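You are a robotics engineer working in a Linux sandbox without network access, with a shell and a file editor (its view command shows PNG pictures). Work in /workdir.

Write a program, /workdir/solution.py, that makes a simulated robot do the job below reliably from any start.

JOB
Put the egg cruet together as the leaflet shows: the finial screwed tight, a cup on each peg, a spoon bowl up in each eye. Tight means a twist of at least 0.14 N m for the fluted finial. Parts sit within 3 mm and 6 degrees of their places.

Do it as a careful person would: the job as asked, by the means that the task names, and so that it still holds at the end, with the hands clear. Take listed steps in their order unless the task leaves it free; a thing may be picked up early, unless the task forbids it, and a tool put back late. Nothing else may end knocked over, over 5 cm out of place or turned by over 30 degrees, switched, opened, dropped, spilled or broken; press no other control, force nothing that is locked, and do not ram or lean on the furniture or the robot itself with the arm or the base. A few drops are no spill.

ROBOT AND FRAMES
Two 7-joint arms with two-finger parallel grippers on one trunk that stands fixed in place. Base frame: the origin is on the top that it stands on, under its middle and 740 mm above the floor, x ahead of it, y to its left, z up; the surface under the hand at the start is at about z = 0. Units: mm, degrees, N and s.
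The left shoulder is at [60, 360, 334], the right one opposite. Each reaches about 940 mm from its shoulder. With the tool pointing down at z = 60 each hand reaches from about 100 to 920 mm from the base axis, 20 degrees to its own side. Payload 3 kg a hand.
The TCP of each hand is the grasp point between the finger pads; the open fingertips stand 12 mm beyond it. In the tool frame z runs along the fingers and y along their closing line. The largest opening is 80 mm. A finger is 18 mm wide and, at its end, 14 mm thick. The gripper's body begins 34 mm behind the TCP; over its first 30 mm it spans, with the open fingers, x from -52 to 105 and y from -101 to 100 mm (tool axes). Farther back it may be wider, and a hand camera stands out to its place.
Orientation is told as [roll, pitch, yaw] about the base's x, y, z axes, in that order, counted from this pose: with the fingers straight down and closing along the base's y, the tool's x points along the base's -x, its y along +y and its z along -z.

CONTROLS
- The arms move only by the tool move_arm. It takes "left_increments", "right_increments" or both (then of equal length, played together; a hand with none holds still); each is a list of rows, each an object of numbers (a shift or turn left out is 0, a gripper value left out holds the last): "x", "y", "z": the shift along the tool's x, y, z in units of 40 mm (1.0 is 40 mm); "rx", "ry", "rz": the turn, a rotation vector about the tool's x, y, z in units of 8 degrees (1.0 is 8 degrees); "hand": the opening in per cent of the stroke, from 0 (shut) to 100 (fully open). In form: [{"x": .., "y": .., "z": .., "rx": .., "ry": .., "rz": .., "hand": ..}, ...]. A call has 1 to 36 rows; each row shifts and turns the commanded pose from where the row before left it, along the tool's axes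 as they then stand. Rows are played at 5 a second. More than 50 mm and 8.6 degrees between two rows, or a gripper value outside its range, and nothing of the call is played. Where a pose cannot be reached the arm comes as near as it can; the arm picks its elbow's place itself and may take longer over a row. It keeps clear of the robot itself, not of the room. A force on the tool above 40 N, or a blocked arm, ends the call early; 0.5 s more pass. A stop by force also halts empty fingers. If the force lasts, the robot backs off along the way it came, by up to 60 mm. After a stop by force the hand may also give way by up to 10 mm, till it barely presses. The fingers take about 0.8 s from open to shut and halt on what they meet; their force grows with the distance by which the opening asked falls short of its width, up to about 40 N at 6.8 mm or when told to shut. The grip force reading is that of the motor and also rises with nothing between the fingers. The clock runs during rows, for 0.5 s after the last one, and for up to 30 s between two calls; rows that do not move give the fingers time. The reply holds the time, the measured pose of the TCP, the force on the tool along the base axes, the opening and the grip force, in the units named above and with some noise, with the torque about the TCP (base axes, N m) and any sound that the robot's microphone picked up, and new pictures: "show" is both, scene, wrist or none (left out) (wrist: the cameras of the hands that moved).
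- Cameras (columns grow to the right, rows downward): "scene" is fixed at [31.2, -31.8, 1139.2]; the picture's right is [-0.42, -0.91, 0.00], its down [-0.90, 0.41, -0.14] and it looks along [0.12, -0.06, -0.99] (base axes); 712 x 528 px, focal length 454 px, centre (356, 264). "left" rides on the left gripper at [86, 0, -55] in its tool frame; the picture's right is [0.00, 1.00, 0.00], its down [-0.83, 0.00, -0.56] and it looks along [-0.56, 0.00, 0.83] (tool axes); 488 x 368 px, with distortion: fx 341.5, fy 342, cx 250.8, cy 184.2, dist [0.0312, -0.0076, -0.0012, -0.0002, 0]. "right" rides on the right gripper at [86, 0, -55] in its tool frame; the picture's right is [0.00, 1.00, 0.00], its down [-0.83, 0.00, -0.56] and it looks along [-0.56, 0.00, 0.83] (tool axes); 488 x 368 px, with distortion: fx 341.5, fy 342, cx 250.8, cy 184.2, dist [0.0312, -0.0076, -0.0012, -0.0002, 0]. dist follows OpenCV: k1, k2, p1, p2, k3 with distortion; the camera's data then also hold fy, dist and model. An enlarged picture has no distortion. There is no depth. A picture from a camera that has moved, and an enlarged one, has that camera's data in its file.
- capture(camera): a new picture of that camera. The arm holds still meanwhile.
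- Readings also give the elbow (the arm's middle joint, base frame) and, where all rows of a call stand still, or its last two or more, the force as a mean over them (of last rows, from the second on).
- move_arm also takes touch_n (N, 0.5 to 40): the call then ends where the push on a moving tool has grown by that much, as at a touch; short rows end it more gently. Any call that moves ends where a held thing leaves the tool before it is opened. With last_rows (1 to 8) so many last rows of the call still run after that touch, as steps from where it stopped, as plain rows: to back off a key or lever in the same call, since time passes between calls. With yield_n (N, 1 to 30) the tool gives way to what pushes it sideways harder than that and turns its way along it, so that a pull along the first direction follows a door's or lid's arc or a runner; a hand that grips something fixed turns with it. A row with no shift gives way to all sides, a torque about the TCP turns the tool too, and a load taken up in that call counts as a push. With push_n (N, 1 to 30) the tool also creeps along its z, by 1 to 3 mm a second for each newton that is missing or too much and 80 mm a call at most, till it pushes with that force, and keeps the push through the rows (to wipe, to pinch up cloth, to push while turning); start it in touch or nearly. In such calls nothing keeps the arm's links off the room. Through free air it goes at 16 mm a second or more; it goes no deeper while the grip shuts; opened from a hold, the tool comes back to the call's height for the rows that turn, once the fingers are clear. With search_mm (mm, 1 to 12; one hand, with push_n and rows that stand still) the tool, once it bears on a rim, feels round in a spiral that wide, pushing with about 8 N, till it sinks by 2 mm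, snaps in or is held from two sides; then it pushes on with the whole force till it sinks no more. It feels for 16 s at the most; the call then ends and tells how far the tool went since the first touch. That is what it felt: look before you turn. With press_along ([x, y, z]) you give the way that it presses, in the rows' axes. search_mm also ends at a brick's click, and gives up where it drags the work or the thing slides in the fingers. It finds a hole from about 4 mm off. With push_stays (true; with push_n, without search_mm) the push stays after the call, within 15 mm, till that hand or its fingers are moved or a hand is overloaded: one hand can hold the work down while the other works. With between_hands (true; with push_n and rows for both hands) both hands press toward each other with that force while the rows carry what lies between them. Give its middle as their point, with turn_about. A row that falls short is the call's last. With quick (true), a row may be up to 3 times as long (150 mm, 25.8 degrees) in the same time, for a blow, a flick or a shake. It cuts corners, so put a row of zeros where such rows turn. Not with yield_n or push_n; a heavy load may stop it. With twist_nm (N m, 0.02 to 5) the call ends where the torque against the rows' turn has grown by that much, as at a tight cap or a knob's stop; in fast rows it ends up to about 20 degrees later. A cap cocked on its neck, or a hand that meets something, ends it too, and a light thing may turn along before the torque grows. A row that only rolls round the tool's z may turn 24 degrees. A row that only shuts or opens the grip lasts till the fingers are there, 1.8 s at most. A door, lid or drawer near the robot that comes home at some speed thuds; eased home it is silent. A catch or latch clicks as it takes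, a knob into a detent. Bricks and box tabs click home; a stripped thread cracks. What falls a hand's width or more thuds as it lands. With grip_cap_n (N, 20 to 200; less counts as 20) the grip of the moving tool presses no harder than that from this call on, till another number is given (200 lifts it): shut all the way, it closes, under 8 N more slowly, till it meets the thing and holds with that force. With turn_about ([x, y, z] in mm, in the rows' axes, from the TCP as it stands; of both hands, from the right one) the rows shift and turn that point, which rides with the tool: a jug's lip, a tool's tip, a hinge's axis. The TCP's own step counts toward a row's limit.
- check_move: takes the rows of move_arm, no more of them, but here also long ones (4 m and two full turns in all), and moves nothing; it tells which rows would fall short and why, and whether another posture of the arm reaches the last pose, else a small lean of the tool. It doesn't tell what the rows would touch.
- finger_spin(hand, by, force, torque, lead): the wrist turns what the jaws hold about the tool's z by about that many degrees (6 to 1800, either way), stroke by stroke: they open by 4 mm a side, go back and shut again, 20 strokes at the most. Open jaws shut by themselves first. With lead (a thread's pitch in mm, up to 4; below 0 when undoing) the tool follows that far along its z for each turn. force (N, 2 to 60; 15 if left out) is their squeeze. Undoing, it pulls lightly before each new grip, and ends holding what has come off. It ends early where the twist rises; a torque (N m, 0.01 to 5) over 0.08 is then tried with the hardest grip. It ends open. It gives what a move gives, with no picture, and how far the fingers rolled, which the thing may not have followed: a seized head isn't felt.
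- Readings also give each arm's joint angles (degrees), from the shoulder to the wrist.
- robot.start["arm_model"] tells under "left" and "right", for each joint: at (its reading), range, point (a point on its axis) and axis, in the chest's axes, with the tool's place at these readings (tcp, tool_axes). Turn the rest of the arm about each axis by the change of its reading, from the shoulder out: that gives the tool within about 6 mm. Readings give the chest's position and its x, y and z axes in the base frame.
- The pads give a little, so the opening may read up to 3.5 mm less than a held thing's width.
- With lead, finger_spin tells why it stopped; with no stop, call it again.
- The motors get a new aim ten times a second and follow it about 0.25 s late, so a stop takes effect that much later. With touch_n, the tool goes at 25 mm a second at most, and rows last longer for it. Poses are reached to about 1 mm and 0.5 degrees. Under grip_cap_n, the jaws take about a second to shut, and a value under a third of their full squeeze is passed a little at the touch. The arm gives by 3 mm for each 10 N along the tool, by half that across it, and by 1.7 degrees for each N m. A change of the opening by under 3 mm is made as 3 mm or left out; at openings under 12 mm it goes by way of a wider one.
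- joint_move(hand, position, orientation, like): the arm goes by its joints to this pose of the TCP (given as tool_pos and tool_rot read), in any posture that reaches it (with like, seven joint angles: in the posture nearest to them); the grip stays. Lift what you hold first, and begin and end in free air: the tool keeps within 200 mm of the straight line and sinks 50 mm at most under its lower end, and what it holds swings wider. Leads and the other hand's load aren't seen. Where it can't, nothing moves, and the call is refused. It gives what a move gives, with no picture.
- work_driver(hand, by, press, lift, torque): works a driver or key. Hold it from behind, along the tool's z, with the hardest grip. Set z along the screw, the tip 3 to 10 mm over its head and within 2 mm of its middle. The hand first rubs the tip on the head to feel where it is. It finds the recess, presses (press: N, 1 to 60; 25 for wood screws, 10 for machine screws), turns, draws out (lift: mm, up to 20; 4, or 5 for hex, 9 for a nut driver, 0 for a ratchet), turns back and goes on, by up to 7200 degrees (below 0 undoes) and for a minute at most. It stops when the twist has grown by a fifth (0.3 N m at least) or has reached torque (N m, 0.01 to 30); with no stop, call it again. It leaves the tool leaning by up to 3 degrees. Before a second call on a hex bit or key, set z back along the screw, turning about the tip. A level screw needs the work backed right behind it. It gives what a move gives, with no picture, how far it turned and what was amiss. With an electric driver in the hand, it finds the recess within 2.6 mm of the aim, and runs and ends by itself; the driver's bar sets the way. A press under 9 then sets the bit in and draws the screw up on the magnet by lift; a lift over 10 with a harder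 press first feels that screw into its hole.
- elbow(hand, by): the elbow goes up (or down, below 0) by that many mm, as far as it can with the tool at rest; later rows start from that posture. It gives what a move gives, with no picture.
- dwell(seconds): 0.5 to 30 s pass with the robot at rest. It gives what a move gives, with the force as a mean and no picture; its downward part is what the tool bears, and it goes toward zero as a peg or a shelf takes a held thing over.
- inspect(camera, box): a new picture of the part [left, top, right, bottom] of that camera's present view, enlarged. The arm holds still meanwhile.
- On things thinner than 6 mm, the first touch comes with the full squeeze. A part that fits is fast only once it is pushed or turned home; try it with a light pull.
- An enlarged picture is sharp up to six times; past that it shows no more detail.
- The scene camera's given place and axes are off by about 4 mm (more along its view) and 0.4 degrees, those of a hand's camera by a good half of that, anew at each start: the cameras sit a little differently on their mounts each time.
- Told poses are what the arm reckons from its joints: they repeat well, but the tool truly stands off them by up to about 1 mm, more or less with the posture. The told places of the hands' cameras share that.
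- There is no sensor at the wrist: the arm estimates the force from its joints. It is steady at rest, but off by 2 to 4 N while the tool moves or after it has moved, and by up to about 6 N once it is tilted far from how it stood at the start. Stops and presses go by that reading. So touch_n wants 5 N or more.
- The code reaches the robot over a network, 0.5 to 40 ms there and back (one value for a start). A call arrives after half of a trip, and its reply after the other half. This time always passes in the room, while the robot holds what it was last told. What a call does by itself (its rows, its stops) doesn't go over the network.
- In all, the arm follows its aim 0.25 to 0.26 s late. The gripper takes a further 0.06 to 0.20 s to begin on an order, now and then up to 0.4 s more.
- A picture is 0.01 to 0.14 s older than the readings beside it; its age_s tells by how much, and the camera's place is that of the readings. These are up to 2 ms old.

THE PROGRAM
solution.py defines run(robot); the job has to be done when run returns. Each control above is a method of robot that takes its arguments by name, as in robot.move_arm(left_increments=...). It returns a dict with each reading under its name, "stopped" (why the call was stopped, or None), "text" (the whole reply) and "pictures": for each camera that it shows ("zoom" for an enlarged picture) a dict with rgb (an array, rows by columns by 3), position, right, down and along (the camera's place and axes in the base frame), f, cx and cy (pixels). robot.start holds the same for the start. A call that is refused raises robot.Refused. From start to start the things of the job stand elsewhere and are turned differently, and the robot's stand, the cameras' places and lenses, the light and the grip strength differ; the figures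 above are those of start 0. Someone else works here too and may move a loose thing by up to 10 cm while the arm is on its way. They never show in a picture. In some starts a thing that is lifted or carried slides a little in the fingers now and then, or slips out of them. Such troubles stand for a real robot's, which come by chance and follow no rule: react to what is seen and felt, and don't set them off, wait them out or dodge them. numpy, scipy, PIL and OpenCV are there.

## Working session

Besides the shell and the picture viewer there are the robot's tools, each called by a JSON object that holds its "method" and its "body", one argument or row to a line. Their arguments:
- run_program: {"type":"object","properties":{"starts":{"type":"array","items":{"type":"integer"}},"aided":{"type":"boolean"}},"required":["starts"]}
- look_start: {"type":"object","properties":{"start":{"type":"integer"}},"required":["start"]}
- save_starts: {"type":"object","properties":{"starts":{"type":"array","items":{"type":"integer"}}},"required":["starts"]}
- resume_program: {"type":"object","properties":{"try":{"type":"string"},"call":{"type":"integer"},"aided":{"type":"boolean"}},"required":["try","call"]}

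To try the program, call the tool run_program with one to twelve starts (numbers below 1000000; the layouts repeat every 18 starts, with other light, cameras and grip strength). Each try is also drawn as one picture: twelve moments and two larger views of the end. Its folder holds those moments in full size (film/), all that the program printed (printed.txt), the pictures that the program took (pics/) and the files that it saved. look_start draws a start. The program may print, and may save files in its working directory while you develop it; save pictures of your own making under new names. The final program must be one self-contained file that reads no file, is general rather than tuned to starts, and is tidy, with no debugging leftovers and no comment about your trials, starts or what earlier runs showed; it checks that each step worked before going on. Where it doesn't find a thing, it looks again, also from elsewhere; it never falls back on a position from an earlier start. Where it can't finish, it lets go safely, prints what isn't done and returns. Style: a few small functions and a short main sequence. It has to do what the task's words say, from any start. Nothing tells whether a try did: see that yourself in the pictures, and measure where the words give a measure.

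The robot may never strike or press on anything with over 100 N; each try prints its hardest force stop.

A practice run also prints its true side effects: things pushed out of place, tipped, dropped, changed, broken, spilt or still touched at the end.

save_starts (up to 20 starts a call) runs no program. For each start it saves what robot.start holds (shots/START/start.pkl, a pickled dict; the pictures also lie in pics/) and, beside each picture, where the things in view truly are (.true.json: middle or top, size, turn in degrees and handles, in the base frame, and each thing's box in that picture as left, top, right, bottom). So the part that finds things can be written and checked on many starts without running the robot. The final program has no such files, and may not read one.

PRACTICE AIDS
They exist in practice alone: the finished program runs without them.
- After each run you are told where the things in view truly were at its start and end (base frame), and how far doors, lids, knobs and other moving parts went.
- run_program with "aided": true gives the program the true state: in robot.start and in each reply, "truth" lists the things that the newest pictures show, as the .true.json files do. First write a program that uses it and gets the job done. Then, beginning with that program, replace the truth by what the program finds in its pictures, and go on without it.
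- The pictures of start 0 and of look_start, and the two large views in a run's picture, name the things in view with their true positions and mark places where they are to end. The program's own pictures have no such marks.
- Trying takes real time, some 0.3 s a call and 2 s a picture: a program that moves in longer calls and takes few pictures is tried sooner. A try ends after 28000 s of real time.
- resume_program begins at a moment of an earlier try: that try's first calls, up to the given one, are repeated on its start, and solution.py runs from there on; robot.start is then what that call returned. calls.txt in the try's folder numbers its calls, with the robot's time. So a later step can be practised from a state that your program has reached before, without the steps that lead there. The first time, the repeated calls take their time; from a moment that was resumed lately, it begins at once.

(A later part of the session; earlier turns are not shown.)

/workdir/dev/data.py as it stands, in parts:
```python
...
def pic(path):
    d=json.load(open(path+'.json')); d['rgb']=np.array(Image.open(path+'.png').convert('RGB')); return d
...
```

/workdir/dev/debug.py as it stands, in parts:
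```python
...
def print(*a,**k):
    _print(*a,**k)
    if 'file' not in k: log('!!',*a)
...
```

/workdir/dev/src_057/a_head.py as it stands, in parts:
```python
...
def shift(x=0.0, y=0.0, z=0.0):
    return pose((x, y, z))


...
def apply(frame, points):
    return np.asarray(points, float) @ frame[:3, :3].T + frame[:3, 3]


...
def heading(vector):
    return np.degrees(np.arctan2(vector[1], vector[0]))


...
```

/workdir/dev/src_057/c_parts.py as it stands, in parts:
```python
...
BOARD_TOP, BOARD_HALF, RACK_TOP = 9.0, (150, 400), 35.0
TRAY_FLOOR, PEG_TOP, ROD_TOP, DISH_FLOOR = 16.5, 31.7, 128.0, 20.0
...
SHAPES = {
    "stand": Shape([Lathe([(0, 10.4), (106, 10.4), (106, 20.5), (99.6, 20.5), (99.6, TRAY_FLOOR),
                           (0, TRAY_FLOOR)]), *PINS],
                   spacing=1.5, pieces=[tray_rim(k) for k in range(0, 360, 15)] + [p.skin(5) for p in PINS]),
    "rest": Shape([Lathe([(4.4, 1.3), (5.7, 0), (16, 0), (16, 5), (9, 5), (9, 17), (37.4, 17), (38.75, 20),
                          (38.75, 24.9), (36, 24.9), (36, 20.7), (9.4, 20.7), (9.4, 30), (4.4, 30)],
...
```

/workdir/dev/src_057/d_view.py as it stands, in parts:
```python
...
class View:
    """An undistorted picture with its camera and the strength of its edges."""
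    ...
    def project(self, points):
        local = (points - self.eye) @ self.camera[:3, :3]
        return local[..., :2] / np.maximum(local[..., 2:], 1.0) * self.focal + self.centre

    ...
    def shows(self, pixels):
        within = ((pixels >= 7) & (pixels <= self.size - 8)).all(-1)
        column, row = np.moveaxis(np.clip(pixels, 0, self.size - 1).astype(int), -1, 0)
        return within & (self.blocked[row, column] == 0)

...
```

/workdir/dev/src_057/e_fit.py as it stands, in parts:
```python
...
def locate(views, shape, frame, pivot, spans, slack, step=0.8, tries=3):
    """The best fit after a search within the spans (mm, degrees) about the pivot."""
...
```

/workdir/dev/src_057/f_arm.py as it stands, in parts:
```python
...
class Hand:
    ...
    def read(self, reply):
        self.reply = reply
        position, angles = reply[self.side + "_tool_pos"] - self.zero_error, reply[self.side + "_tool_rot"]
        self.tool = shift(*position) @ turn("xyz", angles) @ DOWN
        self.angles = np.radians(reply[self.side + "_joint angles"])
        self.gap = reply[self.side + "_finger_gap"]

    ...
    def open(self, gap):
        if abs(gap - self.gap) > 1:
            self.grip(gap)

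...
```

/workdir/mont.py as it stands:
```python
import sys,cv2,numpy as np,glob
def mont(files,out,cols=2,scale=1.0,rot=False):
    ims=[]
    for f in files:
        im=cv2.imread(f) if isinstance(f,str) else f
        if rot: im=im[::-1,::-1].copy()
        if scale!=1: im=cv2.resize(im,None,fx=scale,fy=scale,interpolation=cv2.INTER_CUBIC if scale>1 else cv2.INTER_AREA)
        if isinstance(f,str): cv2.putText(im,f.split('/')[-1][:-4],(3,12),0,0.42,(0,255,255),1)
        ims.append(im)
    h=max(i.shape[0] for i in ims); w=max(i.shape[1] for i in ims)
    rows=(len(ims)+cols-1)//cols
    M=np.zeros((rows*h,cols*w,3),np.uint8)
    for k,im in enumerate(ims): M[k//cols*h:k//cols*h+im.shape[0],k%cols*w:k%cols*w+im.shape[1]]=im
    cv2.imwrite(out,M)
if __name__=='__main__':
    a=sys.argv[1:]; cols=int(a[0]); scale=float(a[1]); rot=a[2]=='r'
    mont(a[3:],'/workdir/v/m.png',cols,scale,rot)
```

```bash
cd /workdir; cat > /tmp/ls_pics.py <<'E'
import sys,glob,json,os
d=sys.argv[1]; lo,hi=int(sys.argv[2]),int(sys.argv[3])
fs=sorted(glob.glob(d+'/pics/*.png'),key=lambda f:int(os.path.basename(f).split('_')[0]))
print(' '.join(f for f in fs if lo<=int(os.path.basename(f).split('_')[0])<=hi))
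E
python /tmp/ls_pics.py runs/057_start281 290 480 | tr ' ' '\n' | xargs -n1 basename | tr '\n' ' '; python mont.py 7 0.4 n $(python /tmp/ls_pics.py runs/057_start281 300 480); python -c "
import cv2; print(cv2.imread('/workdir/v/m.png').shape)"
```

```text
291_zoom.png 296_left.png 297_zoom.png 304_zoom.png 318_zoom.png 327_zoom.png 332_left.png 344_zoom.png 357_zoom.png 368_zoom.png 375_zoom.png 408_zoom.png 412_right.png 413_zoom.png 425_zoom.png 439_zoom.png 447_zoom.png 452_left.png 459_zoom.png 472_zoom.png 480_zoom.png (447, 1365, 3)
```

View /workdir/v/m.png

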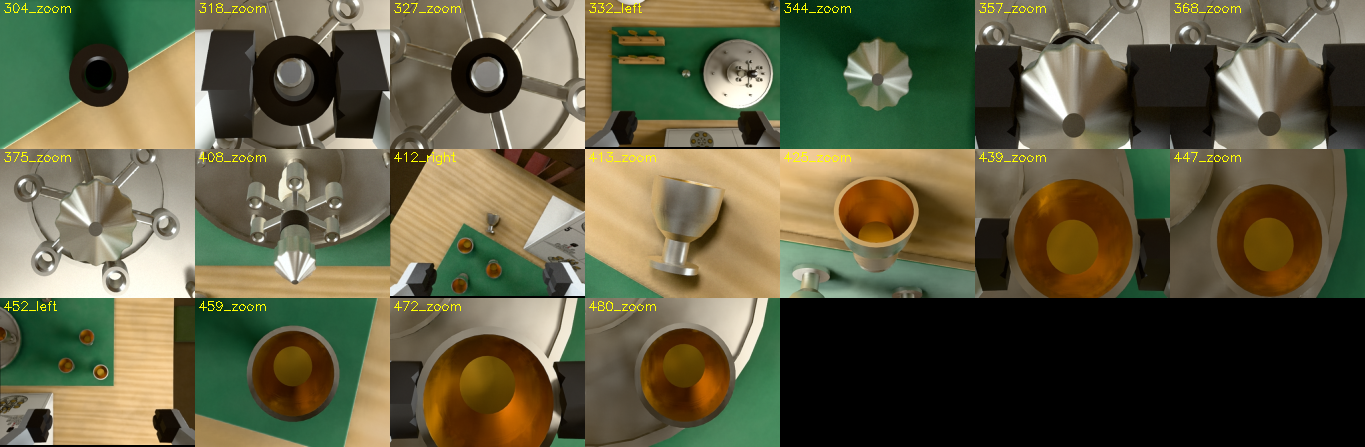

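```bash
cd /workdir; cat dev/offline.py; cat src/c_parts.py src/g_scene.py; python mont.py 5 0.55 n $(python /tmp/ls_pics.py runs/057_start281 240 297) runs/057_start281/pics/408_zoom.png runs/057_start281/pics/332_left.png
```

```text
import glob,json,pickle,time,sys
src=''.join(open(f).read() for f in sorted(glob.glob('/workdir/src/*.py')))+open('/workdir/dev/common.py').read()+open('/workdir/dev/truthscene.py').read()
open('/tmp/all.py','w').write(src); exec(compile(src,'/tmp/all.py','exec'))
np.set_printoptions(suppress=True,linewidth=200)
class Fake:
    def __init__(s,n): s.start=pickle.load(open(f'/workdir/shots/{n}/start.pkl','rb'))
def layout(n):
    seen={}
    for f in sorted(glob.glob(f'/workdir/shots/{n}/pics/*.true.json')):
        for t in json.load(open(f))['things']: seen[(t['name'],tuple(t['centre']))]=t
    sy=round((max(c[1] for (k,c) in seen if k=='egg spoon')+245)/20)*20
    return list(seen.values()),sy
def tube(bore, radius, height, place=np.eye(4)):
    return Lathe([(bore, 1.2), (bore + 1.2, 0), (radius, 0), (radius, height), (bore + 1.2, height),
                  (bore, height - 1.2)], place)


def pin(radius, foot, top, place=np.eye(4)):
    return Lathe([(0, foot), (radius, foot), (radius, top - 1), (radius - 1, top), (0, top)], place, smooth=(2,))


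def rectangle(x0, x1, y0, y1, z):
    return [(x0, y0, z), (x1, y0, z), (x1, y1, z), (x0, y1, z), (x0, y0, z)]


def spoon_from(height):
    """The spoon above that height; its hollow faces -x."""
    oval = shift(-1.1, 0, 97) @ turn("y", 90) @ np.diag([1.44, 1, 1, 1])
    return Shape([Lathe([(0, height), (2.35, height), (2.35, 84), (0, 84)], smooth=(2,), faint=(1,) if height else ()),
                  Lathe([(0, 0), (9.7, 0), (8, 2.2), (4.4, 3.7), (0, 4.3)], oval, smooth=(2, 3))], spacing=0.7)


def fluted_finial():
    """The finial; its twelve lobes may be turned any way, so it has several looks."""
    body = Lathe([(0, 15), (4, 15), (4, 0), (9.45, 0), (9.45, 14), (12.6, 14), (12.6, 27), (2, 40), (0, 40)],
                 smooth=(1, 4, 5, 6), faint=(5, 6))
    angles = np.linspace(0, 2 * np.pi, 97)[:, None]
    lobes = np.hstack([np.cos(angles), np.sin(angles), 0 * angles]) * (12.35 - 0.55 * np.cos(12 * angles))
    looks = [Shape([body], [apply(turn("z", spin), lobes) + z * UP for z in (14, 27)], 0.7) for spin in range(0, 30, 6)]
    looks[0].looks = looks
    return looks[0]


def tray_rim(azimuth):
    """The corners of a piece of the tray's rim."""
    return np.vstack([apply(turn("z", azimuth + end), [(99, 0, 20), (107, 0, 20), (107, 0, 0)]) for end in (0, 15)])


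def leaflet_line(*corners):
    """A line on the leaflet's face, given as (sideways, share of the way up)."""
    return [(135 * up, side, 265 * up) for side, up in corners]


def leaflet_faces():
    """Points on the front and on both ends of the wedge that bears the leaflet."""
    ups = np.linspace(0, 1, 30)
    front = [leaflet_line(*[(side, up) for side in range(-210, 211, 10)]) for up in ups]
    return front + [np.linspace((135 * up, side, 265 * up), (195 - 60 * up, side, 265 * up), int(21 - 20 * up))
                    for up in ups for side in (-210, 210)]


BOARD_TOP, BOARD_HALF, RACK_TOP = 9.0, (150, 400), 35.0
TRAY_FLOOR, PEG_TOP, ROD_TOP, DISH_FLOOR = 16.5, 31.7, 128.0, 20.0
PEGS = [turn("z", 30 + 60 * k) @ shift(x=75) for k in range(6)]
EYES = [turn("z", 60 * k) @ shift(x=30) for k in range(6)]
PINS = [pin(3.85, TRAY_FLOOR, ROD_TOP)] + [pin(3.25, TRAY_FLOOR, PEG_TOP, peg) for peg in PEGS]
RACKS = [(-111, -91, -360, -230), (-51, -31, -360, -230)]
COUNTS = {"rest": 1, "column": 1, "carrier": 1, "collar": 1, "finial": 1, "cup": 6, "spoon": 6}
RACK_HOLES = [shift(x, y) for x in (-41, -101) for y in (-245, -295, -345)]
SHAPES = {
    "stand": Shape([Lathe([(0, 10.4), (106, 10.4), (106, 20.5), (99.6, 20.5), (99.6, TRAY_FLOOR),
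                           (0, TRAY_FLOOR)]), *PINS],
                   spacing=1.5, pieces=[tray_rim(k) for k in range(0, 360, 15)] + [p.skin(5) for p in PINS]),
    "rest": Shape([Lathe([(4.4, 1.3), (5.7, 0), (16, 0), (16, 5), (9, 5), (9, 17), (37.4, 17), (38.75, 20),
                          (38.75, 24.9), (36, 24.9), (36, 20.7), (9.4, 20.7), (9.4, 30), (4.4, 30)],
                         smooth=(1, 4, 5, 6, 7, 11), faint=(9, 10, 12))]),
    "column": Shape([Lathe([(4.4, 1.1), (5.5, 0), (9.4, 0), (9.4, 4), (7.9, 7.5), (11.6, 14), (11.6, 26), (7.9, 32.5),
                            (9.4, 36), (9.4, 40), (5.5, 40), (4.4, 38.9)], smooth=range(1, 11))], spacing=0.7),
    "carrier": Shape([tube(4.4, 9.4, 16), *[tube(2.8, 5.6, 16, eye) for eye in EYES]],
                     [apply(eye, [(-20, y, 12), (-6, y, 12)]) for eye in EYES for y in (-2, 2)]),
    "collar": Shape([tube(4.4, 9.4, 14)], spacing=0.5),
    "finial": fluted_finial(),
    "cup": Shape([Lathe([(0, 17), (4.2, 17), (4.2, 1.5), (5.7, 0), (16, 0), (16, 4), (7.4, 4), (7.4, 18), (13.5, 23),
                         (20.5, 35), (22, 54), (19.3, 54), (18.1, 35.5), (10.9, 26.2), (0, 26.2)],
                        smooth=(1, 9, 12))]),
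    "spoon": spoon_from(0),
    "bowl": spoon_from(68),
    "eye": Shape([tube(2.8, 5.6, 16)], spacing=0.4),
    "hole": Shape(wires=[3 * ring(3, 0.8)], spacing=0.4),
    "board": Shape(wires=[rectangle(-150, 150, -400, 400, 0), *[rectangle(*rack, RACK_TOP) for rack in RACKS]],
                   spacing=5, pieces=[rectangle(*rack, 0) + rectangle(*rack, RACK_TOP) for rack in RACKS]),
    "leaflet": Shape(wires=[leaflet_line((-210, 0), (210, 0), (210, 1), (-210, 1), (-210, 0))], spacing=5,
                     faces=leaflet_faces(),
                     pieces=[rectangle(0, 195, -210, 210, 0) + leaflet_line((-210, 1), (210, 1))]),
}


# ---------------------------------------------------------------- what stands where

class Thing:
    def __init__(self, kind, frame):
        self.kind, self.frame, self.shape = kind, frame, SHAPES[kind]
        self.seat, self.put_aside = None, False

    @property
    def middle(self):
        return apply(self.frame, self.shape.height / 2 * UP)

    @property
    def lies(self):
        return bool(lean(self.frame) > 45)

    @property
    def overturned(self):
        return bool(lean(self.frame) > {"rest": 45, "cup": 125}.get(self.kind, 181))


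class Scene:
    """The things that were seen, and the room that they leave for an arm."""

    def __init__(self):
        self.things, self.lost, self.strayed = [], [], set()

    def all(self, *kinds):
        return [thing for thing in self.things if thing.kind in kinds]

    def loose(self, *kinds):
        return [thing for thing in self.all(*kinds) if thing.seat is None]

    def lacking(self):
        return {kind for kind, count in COUNTS.items() if len(self.all(kind)) < count}

    def drop(self, thing):
        """Forget a thing, and note the place as one to search from."""
        self.things.remove(thing)
        self.strayed.add(thing.kind)
        self.lost.append(thing.middle * [1, 1, 0])

    def overlaps(self, new):
        """Whether a part would stand where a loose one is known to be."""
        return any(np.linalg.norm((old.middle - new.middle)[:2]) < 0.7 * (old.shape.radius + new.shape.radius)
                   for old in self.loose(*RESTING))

    def free_holes(self, without=None):
        holes = [self.one("board").frame @ hole for hole in RACK_HOLES]
        spoons = [spoon for spoon in self.all("spoon") if spoon is not without]
        return [hole for hole in holes if all(apart(hole, spoon.frame) > 10 for spoon in spoons)]

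    def one(self, kind):
        return max(self.all(kind), key=lambda thing: thing.seat is not None, default=None)

    def floor(self, points, margin=0.0):
        """The height of the table, the board or the tray under the points."""
        if not self.one("board"):
            return np.full(np.shape(points)[:-1], BOARD_TOP)
        local = apply(inverse(self.one("board").frame), points)
        on_board = (np.abs(local[..., :2]) < np.add(BOARD_HALF, margin)).all(-1)
        return BOARD_TOP * on_board + TRAY_FLOOR * (np.hypot(local[..., 0], local[..., 1]) < 106 + margin)

    def on_tray(self, thing):
        return bool(self.floor(thing.middle, 15) > BOARD_TOP)

    def may_lean(self, thing):
        """Whether a part may have fallen so that the board's edge or another thing props it up."""
        return thing.kind in self.strayed and (np.ptp(self.floor(apply(thing.frame, thing.shape.hull), 2)) > 0
                                               or self.space(thing).round_thing(thing.shape, thing.frame) < 6)

    def space(self, without=None):
        return Space(self, [thing for thing in self.things if thing is not without])


class Space:
    """Some things as a cloud of points."""
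    NEAR = np.array([(-80, -130, -260), (135, 130, 40)])

    def __init__(self, scene, things):
        self.scene = scene
        self.cloud = np.vstack([-1e3 * UP] + [apply(thing.frame, thing.shape.skin) for thing in things])
        self.tall, self.tree = self.cloud[self.cloud[:, 2] > 50][::3], cKDTree(self.cloud)

    def round_hand(self, tool, gap):
        """The least gap to the hand; the fingertips may come nearer to things than its body."""
        local = apply(inverse(tool), self.cloud[np.abs(self.cloud[:, 1] - tool[1, 3]) < 280])
        local = local[((local > self.NEAR[0]) & (local < self.NEAR[1])).all(1)]
        fingers, body = apply(tool, corners(finger_boxes(gap))), apply(tool, corners(PALM))
        ends = apply(tool, TOOL_RODS)
        return min(2 * box_distance(local, finger_boxes(gap)) + 1, box_distance(local, PALM),
                   rod_distance(local, TOOL_RODS, TOOL_RADII),
                   8 * (fingers[..., 2] - self.scene.floor(fingers, 1)).min(),
                   (body[..., 2] - self.scene.floor(body, 5)).min(),
                   (ends[..., 2] - self.scene.floor(ends, 15) - TOOL_RADII[:, None]).min())

    def round_arm(self, chain, angles):
        return rod_distance(self.tall, chain.links(angles)[2:], LINK_RADII[2:])

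    def round_thing(self, shape, frame):
        return self.tree.query(apply(frame, shape.hull[::3]), distance_upper_bound=60)[0].min()
```

View /workdir/v/m.png

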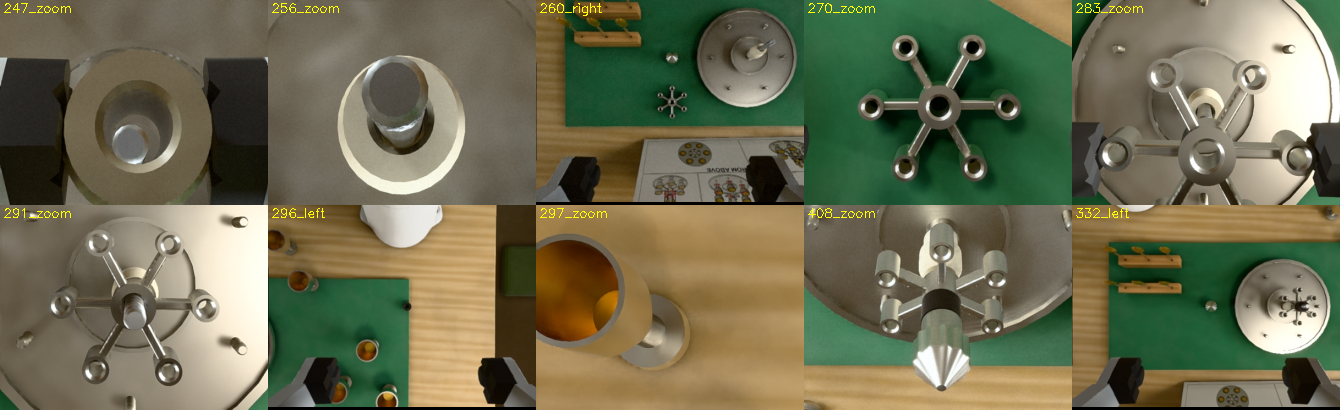

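```bash
cd /workdir; cat > /tmp/cy.py <<'E'
exec(open('/workdir/dev/data.py').read())
from PIL import Image
import os
d=sys.argv[1]; sy=float(sys.argv[2]); lo,hi=int(sys.argv[3]),int(sys.argv[4])
z=BOARD_TOP+TRAY_FLOOR+SHAPES['rest'].height+SHAPES['column'].height
F=shift(355,sy,z)
fs=sorted(glob.glob(d+'/pics/*.png'),key=lambda f:int(os.path.basename(f).split('_')[0]))
for f in fs:
    n=int(os.path.basename(f).split('_')[0])
    if not lo<=n<=hi: continue
    v=View(pic(f[:-4]))
    pts=apply(F,SHAPES['carrier'].hull)
    if v.shows(v.project(pts)).mean()<0.6: continue
    fit=locate([v],SHAPES['carrier'],F,F,(6,6,0,0,0,30),(5,5,5,1,1,30),1.2)
    print(os.path.basename(f),fit.frame[:3,3].round(1),round((heading(fit.frame[:,0])+30)%60-30,1),round(fit.share,2),round(fit.shown,2),flush=True)
E
python /tmp/cy.py runs/057_start281 -20 285 900
```

```text
291_zoom.png [355.1 -18.2  91. ] 0.1 0.69 1.0
332_left.png [355.7 -17.1  90.2] 0.3 0.48 1.0
357_zoom.png [356.9 -21.3  97.5] 0.2 0.25 0.79
375_zoom.png [356.9 -20.5  97.8] 0.3 0.56 0.84
408_zoom.png [357.7 -19.3  97.1] 0.1 0.43 1.0
547_left.png [357.6 -27.   93.9] -29.3 0.13 1.0
567_right.png [359.3 -24.2  99. ] -8.7 0.13 0.81
572_right.png [357.3 -20.5  98.9] 0.8 0.36 1.0
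713_zoom.png [354.8 -21.   90.8] 7.2 0.3 1.0
715_zoom.png [355.1 -20.7  91.5] 7.3 0.31 1.0
730_zoom.png [355.  -20.7  91.1] 7.3 0.33 1.0
732_zoom.png [355.1 -20.9  91.4] 7.5 0.31 1.0
734_zoom.png [354.8 -20.6  91.6] 7.7 0.29 0.96
743_zoom.png [353.2 -20.3  91.8] 9.6 0.43 0.99
747_zoom.png [354.2 -21.2  91.5] 9.7 0.39 1.0
751_zoom.png [353.5 -19.2  90.9] 9.4 0.5 0.77
757_left.png [354.9 -16.6  92.4] 9.0 0.29 1.0
762_left.png [354.2 -14.8  86.6] 9.6 0.36 1.0
793_left.png [354.5 -16.8  91.2] 9.8 0.38 1.0
823_zoom.png [348.7 -13.7  95.3] 20.2 0.11 0.62
849_zoom.png [349.3 -15.4  98. ] 29.2 0.11 0.63
851_zoom.png [349.7 -13.3  95.4] -21.2 0.13 0.66
866_zoom.png [349.7 -15.   97.5] 25.9 0.1 0.61
868_zoom.png [349.2 -16.2  95.7] 27.6 0.11 0.65
882_zoom.png [349.9 -14.4  95.2] -27.8 0.1 0.65
896_zoom.png [348.9 -13.8  95.9] 29.4 0.13 0.56
```

```bash
cd /workdir; python mont.py 6 0.5 n $(python /tmp/ls_pics.py runs/057_start281 560 765); python -c "
import cv2; print(cv2.imread('/workdir/v/m.png').shape)"
```

```text
(1116, 1464, 3)
```

View /workdir/v/m.png

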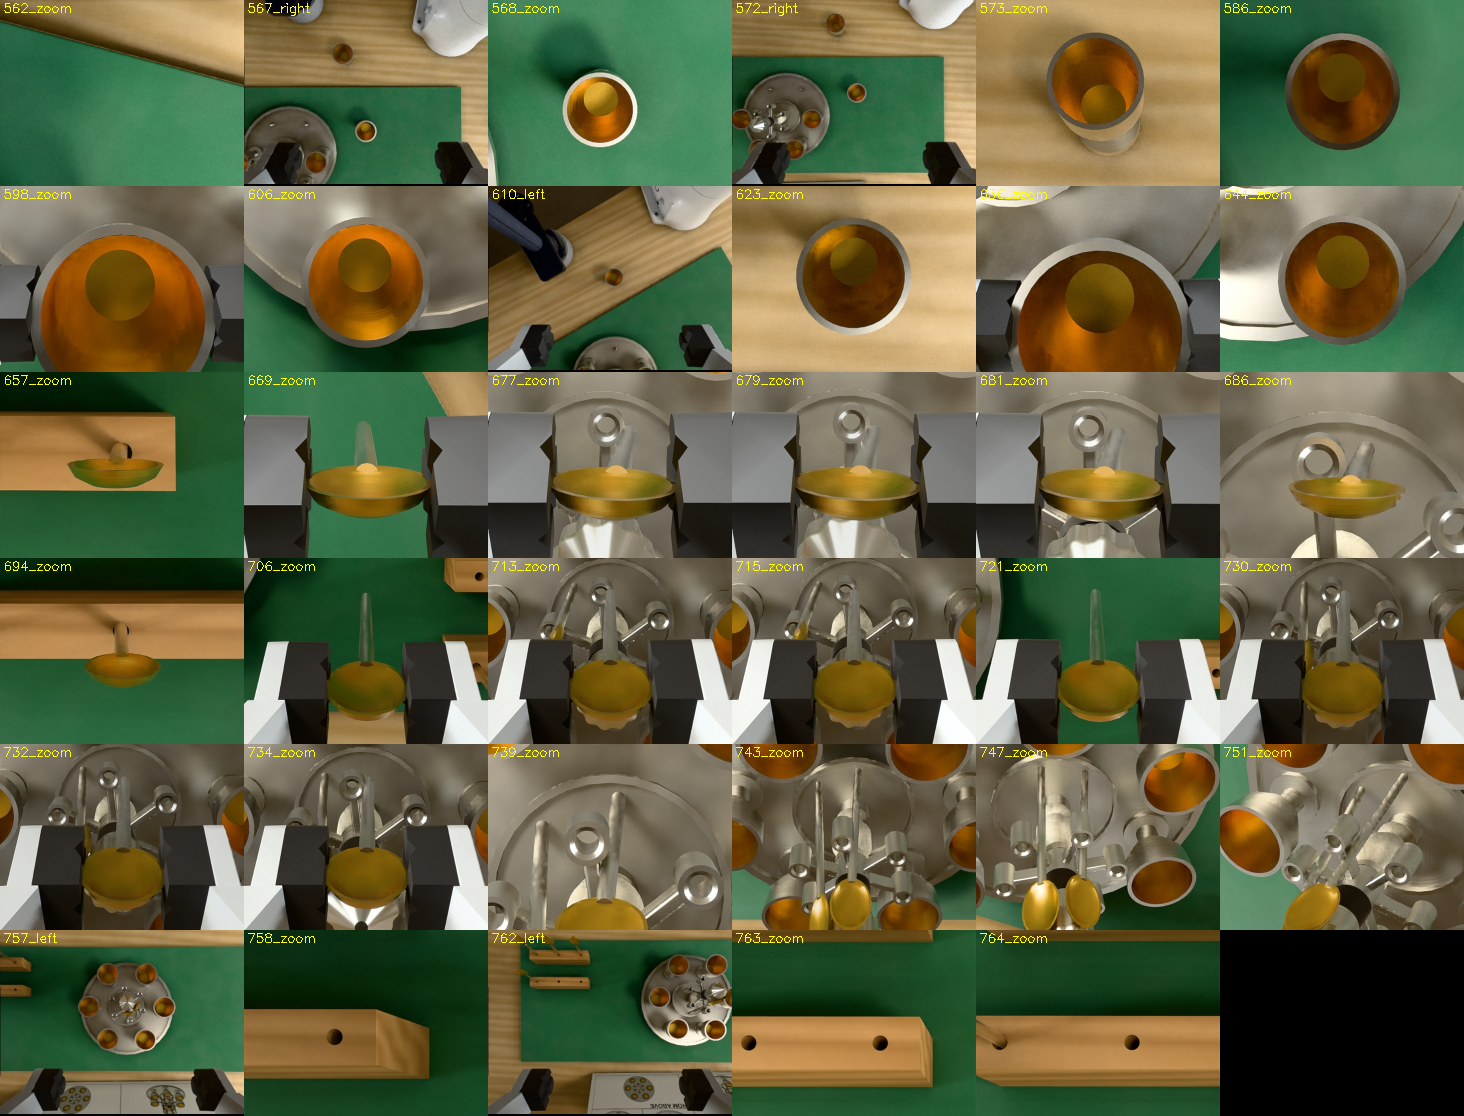

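```bash
cd /workdir; P=runs/057_start281/pics; python mont.py 3 1.0 n $P/657_zoom.png $P/669_zoom.png $P/677_zoom.png $P/679_zoom.png $P/681_zoom.png $P/686_zoom.png; for n in 657 669 677 679 681 686; do cat $P/${n}_zoom.json | tr -d ' \n'; echo; done; cat src/f_arm.py | sed -n 95,230p
```

```text
{"position":[293.9,-264.7,267.9],"right":[-0.0016,1.0,0.0021],"down":[0.9823,0.0019,-0.1873],"along":[-0.1873,0.0018,-0.9823],"f":1573.9,"cx":233.8,"cy":-281.1,"age_s":0.022}
{"position":[479.4,-161.1,318.4],"right":[0.8706,-0.492,0.0057],"down":[-0.482,-0.8549,-0.192],"along":[0.0994,0.1644,-0.9814],"f":1324.9,"cx":223.9,"cy":-270.3,"age_s":0.025}
{"position":[379.9,22.6,315.6],"right":[0.8748,-0.4844,-0.0037],"down":[-0.4755,-0.8571,-0.1986],"along":[0.0931,0.1755,-0.9801],"f":1335.3,"cx":225.7,"cy":-279.8,"age_s":0.038}
{"position":[379.4,21.9,315.6],"right":[0.8748,-0.4844,-0.0037],"down":[-0.4754,-0.8571,-0.1985],"along":[0.0929,0.1754,-0.9802],"f":1335.3,"cx":225.7,"cy":-279.8,"age_s":0.022}
{"position":[379.1,21.8,297.0],"right":[0.8748,-0.4844,-0.0037],"down":[-0.4754,-0.8571,-0.1985],"along":[0.0929,0.1754,-0.9801],"f":1335.3,"cx":225.7,"cy":-277.9,"age_s":0.03}
{"position":[379.0,21.9,314.7],"right":[0.8747,-0.4846,-0.0036],"down":[-0.4755,-0.8571,-0.1984],"along":[0.093,0.1752,-0.9802],"f":2034.0,"cx":219.0,"cy":-397.2,"age_s":0.041}
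        seeds[..., 6] = (self.low[6] + self.high[6]) / 2 + np.array([[-2], [0], [2]])
        angles, misses = self.follow(seeds.reshape(-1, 7), np.tile(targets, (3, 1, 1)), 30, 1.0)
        costs = self.strain(angles, misses).reshape(3, -1)
        return angles.reshape(3, -1, 7)[costs.argmin(0), np.arange(len(targets))], costs.min(0)

    def links(self, angles):
        """Rods for the base, shoulder, upper arm, elbow, forearm and the two parts of the wrist."""
        _, (p,), (a,) = self.forward(angles)
        return np.array([(p[0] * [1, 1, 0], p[0]), (p[1] - 65 * a[1], p[1] + 65 * a[1]), (p[1], p[2]),
                         (p[3] - 45 * a[3], p[3] + 45 * a[3]), (p[3], p[4]), (p[4] - 75 * a[5], p[4] + 75 * a[5]),
                         (p[4], p[6])])


class Hand:
    """One arm with its gripper and camera."""

    def __init__(self, robot, side):
        self.robot, self.side, self.mount_error, self.refused = robot, side, np.eye(4), []
        self.held, self.hold, self.held_by, self.zero_error = None, np.eye(4), None, np.zeros(3)
        chest = pose(robot.start["chest position"], np.array(robot.start["chest axes"], float).T)
        self.chain = Chain(robot.start["arm_model"][side], chest)
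        self.read(robot.start)
        self.wide = View(robot.start["pictures"][side])
        self.mount = pose(CAMERA_PLACE, (inverse(self.tool) @ self.wide.told)[:3, :3])
        self.aim = self.wide.told @ inverse(self.mount)
        self.zero_error, self.tool = (self.tool - self.aim)[:3, 3], self.aim
        outward = np.sign(self.chain.shoulder[1])
        self.parking = shift(480, 600 * outward, 520) @ turn("z", 30 * outward) @ DOWN
        other = Chain(robot.start["arm_model"]["left" if side == "right" else "right"], chest)
        parked = other.postures((shift(480, -600 * outward, 520) @ turn("z", -30 * outward) @ DOWN)[None])[0][0]
        self.others = np.vstack([POST_RODS, other.links(parked)]), np.r_[POST_RADII, LINK_RADII]

    def read(self, reply):
        self.reply = reply
        position, angles = reply[self.side + "_tool_pos"] - self.zero_error, reply[self.side + "_tool_rot"]
        self.tool = shift(*position) @ turn("xyz", angles) @ DOWN
        self.angles = np.radians(reply[self.side + "_joint angles"])
        self.gap = reply[self.side + "_finger_gap"]

    def rows(self, targets, stride, swing):
        """Rows that lead from the present aim through the targets in steps of at most stride mm and swing degrees."""
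        rows, current = [], self.aim
        for target in targets:
            change = untwist(inverse(current) @ target)
            count = int(np.ceil(max(np.linalg.norm(change[:3]) / stride, np.linalg.norm(change[3:]) / swing, 1e-3)))
            stops = [current @ twist(change * k / count) for k in range(count + 1)]
            steps = [untwist(inverse(a) @ b) / [40, 40, 40, 8, 8, 8] for a, b in zip(stops, stops[1:])]
            rows += [dict(zip(("x", "y", "z", "rx", "ry", "rz"), map(float, step))) for step in steps]
            current = target
        return rows

    def can_reach(self, *targets):
        rows = self.rows(targets[::-1 - len(targets) // 30][::-1], 400, 60)[:36]
        return "fall short" not in self.robot.check_move(**{self.side + "_increments": rows})["text"]

    def move(self, *targets, stride=40, swing=8, gap=None, rest=2, **options):
        """Go through the targets; tells whether the hand came to the last one without a stop."""
        rows = self.rows(targets, stride, swing) + [{} for _ in range(rest)]
        if gap is not None:
            rows[0]["hand"] = float(np.clip(gap / 0.8, 0, 100))
        for first in range(0, len(rows), 36):
            self.read(self.robot.move_arm(**{self.side + "_increments": rows[first:first + 36]}, **options))
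            if self.reply["stopped"] or "out of reach" in self.reply["text"]:
                self.aim = self.tool
                return False
        self.aim = targets[-1] if apart(self.tool, targets[-1]) < 1.5 else self.tool
        return True

    def go(self, *targets, **options):
        if not self.move(*targets, **options) and apart(self.tool, targets[-1]) > 3:
            raise Trouble(f"the {self.side} hand did not get through: {self.reply['stopped'] or 'out of reach'}")

    def settle(self, target, tolerance=0.4):
        """Go to the target and take out what the readings show to be left."""
        self.go(target, stride=20, rest=3)
        for _ in range(2):
            error = untwist(inverse(self.tool) @ target)
            if np.linalg.norm(error[:3]) < tolerance and np.linalg.norm(error[3:]) < 0.35:
                break
            self.go(target @ twist(0.8 * error), rest=3)
            self.aim = target

    def grip(self, gap, force=40):
        rows = [{"hand": float(np.clip(gap / 0.8, 0, 100))}, {}]
        self.read(self.robot.move_arm(**{self.side + "_increments": rows}, grip_cap_n=force))

    def open(self, gap):
        if abs(gap - self.gap) > 1:
            self.grip(gap)

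    def swing_to(self, target, angles):
        """Go by the joints; both ends must be high in free air."""
        rotation = Rotation.from_matrix((target @ DOWN)[:3, :3]).as_euler("xyz", degrees=True)
        self.read(self.robot.joint_move(hand=self.side, position=target[:3, 3].tolist(), orientation=rotation.tolist(),
                                        like=np.degrees(angles).tolist()))
        self.aim = target if apart(self.tool, target) < 1.5 else self.tool

    def untangle(self, angles):
        """Rows let the arm drift from its planned joint angles; if it has, rise and swing it back, in short legs."""
        drift, top = np.abs(self.angles - angles).max(), raised(self.aim, max(0, 240 - self.aim[2, 3]))
        if drift > (1.0 if self.held else 0.35) and (apart(top, self.aim) < 5 or self.move(top, rest=0)):
            legs = np.linspace(self.angles, self.chain.follow(angles, top[None])[0][0], 2 + int(drift / 1.3))[1:]
            with suppress(self.robot.Refused):
                for target, leg in zip([*self.chain.forward(legs)[0][:-1], top], legs):
                    self.swing_to(raised(target, max(0, 240 - target[2, 3])), leg)

    def round_robot(self, tool, angles):
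        """The least gap to the post, to its own base and to the other arm when that is parked."""
        links = self.chain.links(angles)
        arm, arm_radii = beads(links[3:], LINK_RADII[3:])
        hand, hand_radii = beads(apply(tool, np.vstack([TOOL_RODS, PALM_RODS])), np.r_[TOOL_RADII, PALM_RADII])
        return min(rod_distance(arm, *self.others, arm_radii), rod_distance(hand, *self.others, hand_radii),
                   rod_distance(hand, links[:3], LINK_RADII[:3], hand_radii))

    def camera_at(self, tool):
        return tool @ self.mount @ self.mount_error

    def look(self, points=None, margin=0.0):
        """A picture: the whole view, or enlarged to the points with a margin (mm) round them."""
        if points is None:
            picture = self.robot.capture(camera=self.side)["pictures"][self.side]
        else:
            self.wide.camera = self.camera_at(self.tool)
            pixels, pad = self.wide.project(points), margin * self.wide.scale(points.mean(0))
            low, high = np.clip([pixels.min(0) - pad, pixels.max(0) + pad], 0, self.wide.size)
            half = self.wide.size / 2 * np.clip(((high - low) / self.wide.size).max(), 1 / 6, 1)
            middle = np.clip((low + high) / 2, half, self.wide.size - half)
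            box = np.round(np.r_[middle - half, middle + half]).astype(int).tolist()
            picture = self.robot.inspect(camera=self.side, box=box)["pictures"]["zoom"]
        view = View(picture, self.mount_error)
        view.tool = view.told @ inverse(self.mount)
        for box in corners(finger_boxes(self.gap)):
            view.block(apply(view.tool, box), 0.7 * view.scale(view.tool[:3, 3]))
        return view
```

View /workdir/v/m.png

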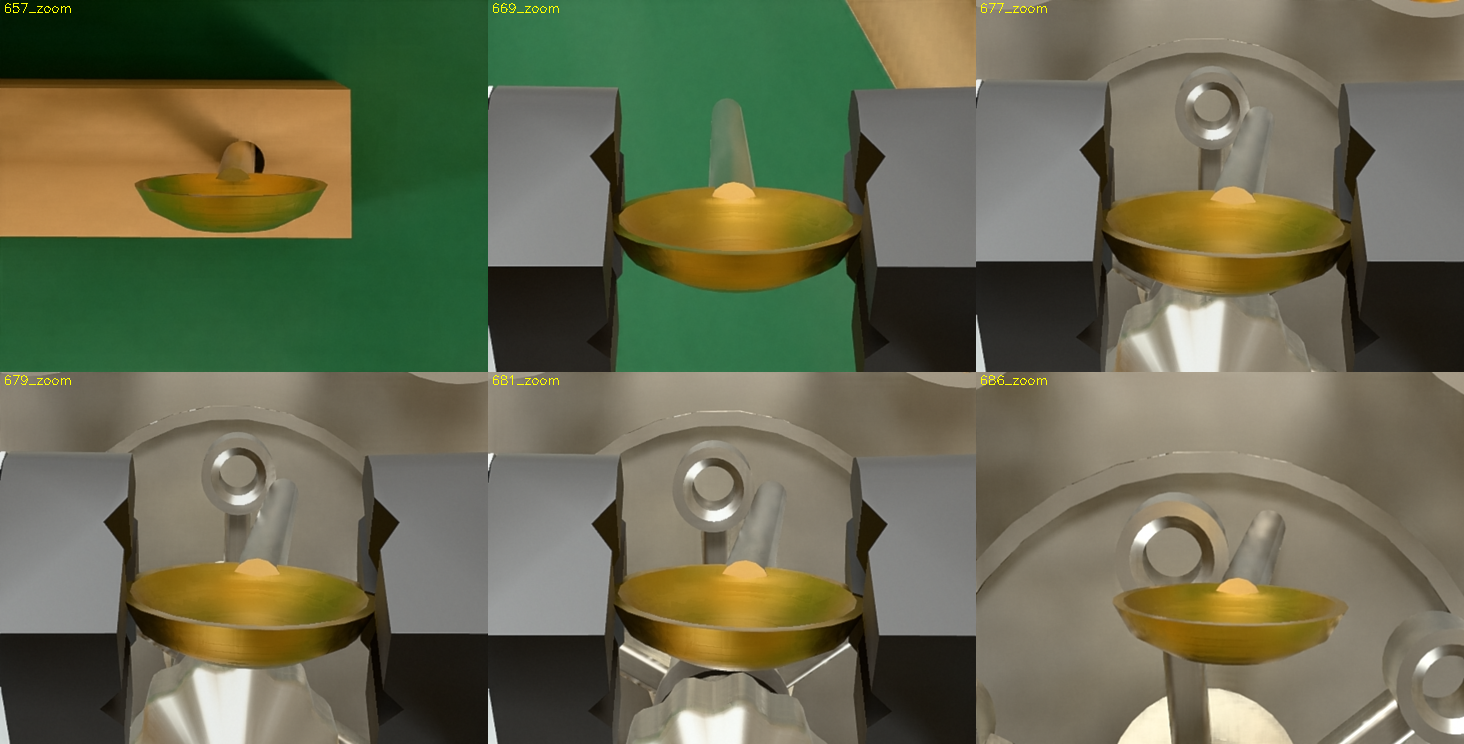

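```bash
cd /workdir; cat src/h_plan.py | sed -n 1,110p
```

```text
# ---------------------------------------------------------------- planning grasps and ways

class Grip:
    """A way to hold a part: the frames between the pads, its width there, and the hand's tilts by preference.

    Where the part may skew in this grip, play gives the spans and the slack within which to look for it."""

    def __init__(self, frames, width, slack, tilts, lowest=0.0, release=3.2, play=None):
        self.frames, self.tilts, self.lowest, self.play = frames, tilts, lowest, play
        self.width, self.open, self.released = width, width + 2 * slack, width + 2 * release


TILTS = (45, 38, 52, 30, 15, 0, -15, -30, -38, -45, -52, 60, -60, 70, 80, -70)
STEEP_TILTS = (90, -90, 105, -105, 120, -120, 135, -135)
SKEWS = np.array([0, 10, -10, 20, -20])
GRIPS = {"rest": [Grip([shift(z=26)], 18.6, 6, (47, 52, 42), DISH_FLOOR)],
         "column": [Grip([shift(z=22)], 22, 9, (52, 45, 60, 38, 70, 80))],
         "carrier": [Grip([shift(z=9) @ turn("z", 30)], 71, 4.5, TILTS, release=4.5,
                          play=((5, 0, 5, 5, 10, 8), (3, 0.3, 3, 3, 4, 5)))],
         "collar": [Grip([shift(z=8)], 18.6, 9, TILTS)],
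         "finial": [Grip([shift(z=21)], 25, 9, TILTS)],
         "cup": [Grip([shift(z=49)], 43, 8, TILTS)],
         "spoon": [Grip([shift(1, 0, 102) @ turn("z", side) for side in (90, 270)], 4.7, 9, (15, 30, 0, -15, -30),
                        play=((3, 0, 2, 6, 9, 0), (3, 0.7, 2, 5, 7, 0.5))),
                   Grip([shift(z=98) @ turn("z", side) for side in (0, 180)], 19.4, 6, TILTS[:8],
                        play=((3, 0, 2, 6, 9, 10), (3, 0.7, 2, 5, 7, 7)))]}
FOOT_GRIP = Grip([shift(z=1)], 32, 7, (125, -125, 132, -132, 118, -118, 140, -140, 105, -105))
RIM_GRIP = Grip([shift(z=21) @ turn("x", side) @ shift(z=31) for side in (90, -90)], 8, 9, (0,))
SPINS = {"carrier": range(0, 360, 60), "spoon": (0,)}
REVERSIBLE = ("column", "carrier", "collar")


def all_grips(thing):
    """For just moving a part: its usual grips with any tilt, and one across the ends of a part that lies."""
    if thing.overturned:
        return [FOOT_GRIP] + [RIM_GRIP] * (thing.kind == "rest")
    grips = [Grip(grip.frames, grip.width, (grip.open - grip.width) / 2, TILTS + STEEP_TILTS, grip.lowest,
                  play=grip.play) for grip in GRIPS[thing.kind]]
    if thing.lies and thing.shape.height < 60:
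        to_rim = shift(z=12.5 * (thing.kind == "cup"))
        ends = [shift(z=thing.shape.height / 2) @ turn("x", side) @ to_rim for side in (90, -90)]
        grips.append(Grip(ends, thing.shape.height, 7, (0,)))
    return grips


class Stop:
    """A pose of the tool with its joint angles and its cost."""

    def __init__(self, tool=None, angles=None, cost=np.inf):
        self.tool, self.angles, self.cost = tool, angles, cost


def above(hand, stop, height):
    tool = raised(stop.tool, height)
    return Stop(tool, hand.chain.follow(stop.angles, tool[None], 20, 1.0)[0][0])


def stop_at(hand, tool):
    (angles,), (cost,) = hand.chain.postures(tool[None])
    return Stop(tool, angles, cost)


def crowding(gap):
    return max(12 - gap, 0) ** 2 / 25 if gap > 1 else np.inf


def best_stop(hand, space, tools, gap, extra=0.0, heights=(0, 15, 35, 60, 100, 150), bound=np.inf):
    """Of these poses, each come to from above, the one that leaves the most room and strains the arm least."""
    if bound <= 0 or not len(tools):
        return Stop()
    tools = np.array(tools)
    angles, costs = hand.chain.postures(tools)
    costs, best = costs + extra, Stop(cost=bound)
    for refused in hand.refused:
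        costs += 8 * np.exp(-np.square((tools - refused)[:, :3] @ [0, 0, -200, 1] / 60).sum(1))
        costs[np.abs(tools - refused).max((1, 2)) < 0.1] = np.inf
    for index in np.argsort(costs):
        if costs[index] >= best.cost:
            break
        cost = costs[index]
        for height in heights:
            if cost < best.cost:
                cost = max(cost, costs[index] + crowding(space.round_hand(raised(tools[index], height), gap)))
        if cost < best.cost:
            cost += crowding(space.round_arm(hand.chain, angles[index]) / 3)
            cost += 2 * crowding(hand.round_robot(tools[index], angles[index]) / 4)
        if cost < best.cost:
            best = Stop(tools[index], angles[index], cost)
    return best if best.tool is not None else Stop()


def alike(kind, frames):
    """The frames with every turn that leaves a part of this kind as it was."""
    return [frame @ turn("z", spin) for frame in frames for spin in SPINS.get(kind, range(0, 360, 15))]


def grasps(thing, grip, tilt):
    """For each way to hold the thing with this tilt: its frame in the tool's, and the tool's poses that give that.

    A thing that lies may be come to askew; the closing fingers turn it straight.
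    """
    tips, flipped = np.array([(-9, 0, 12), (9, 0, 12)]), shift(z=thing.shape.height) @ turn("x", 180)
    for end, middle in product([np.eye(4), flipped][:1 + (thing.kind in REVERSIBLE)], grip.frames):
        grasp = middle @ turn("y", tilt) @ DOWN @ shift(z=-3)
        frames = [frame for frame in alike(thing.kind, [thing.frame @ end])
                  if abs((frame @ grasp)[2, 1]) < (0.7 if grip is RIM_GRIP else 0.15) and (frame @ grasp)[2, 2] < -0.45]
        if frames and not thing.lies:
            grasp = raised(grasp, max(0, grip.lowest + 1.5 - apply(grasp, tips)[:, 2].min()))
            yield inverse(grasp), [frame @ grasp for frame in frames]
        for frame in frames * thing.lies:
```

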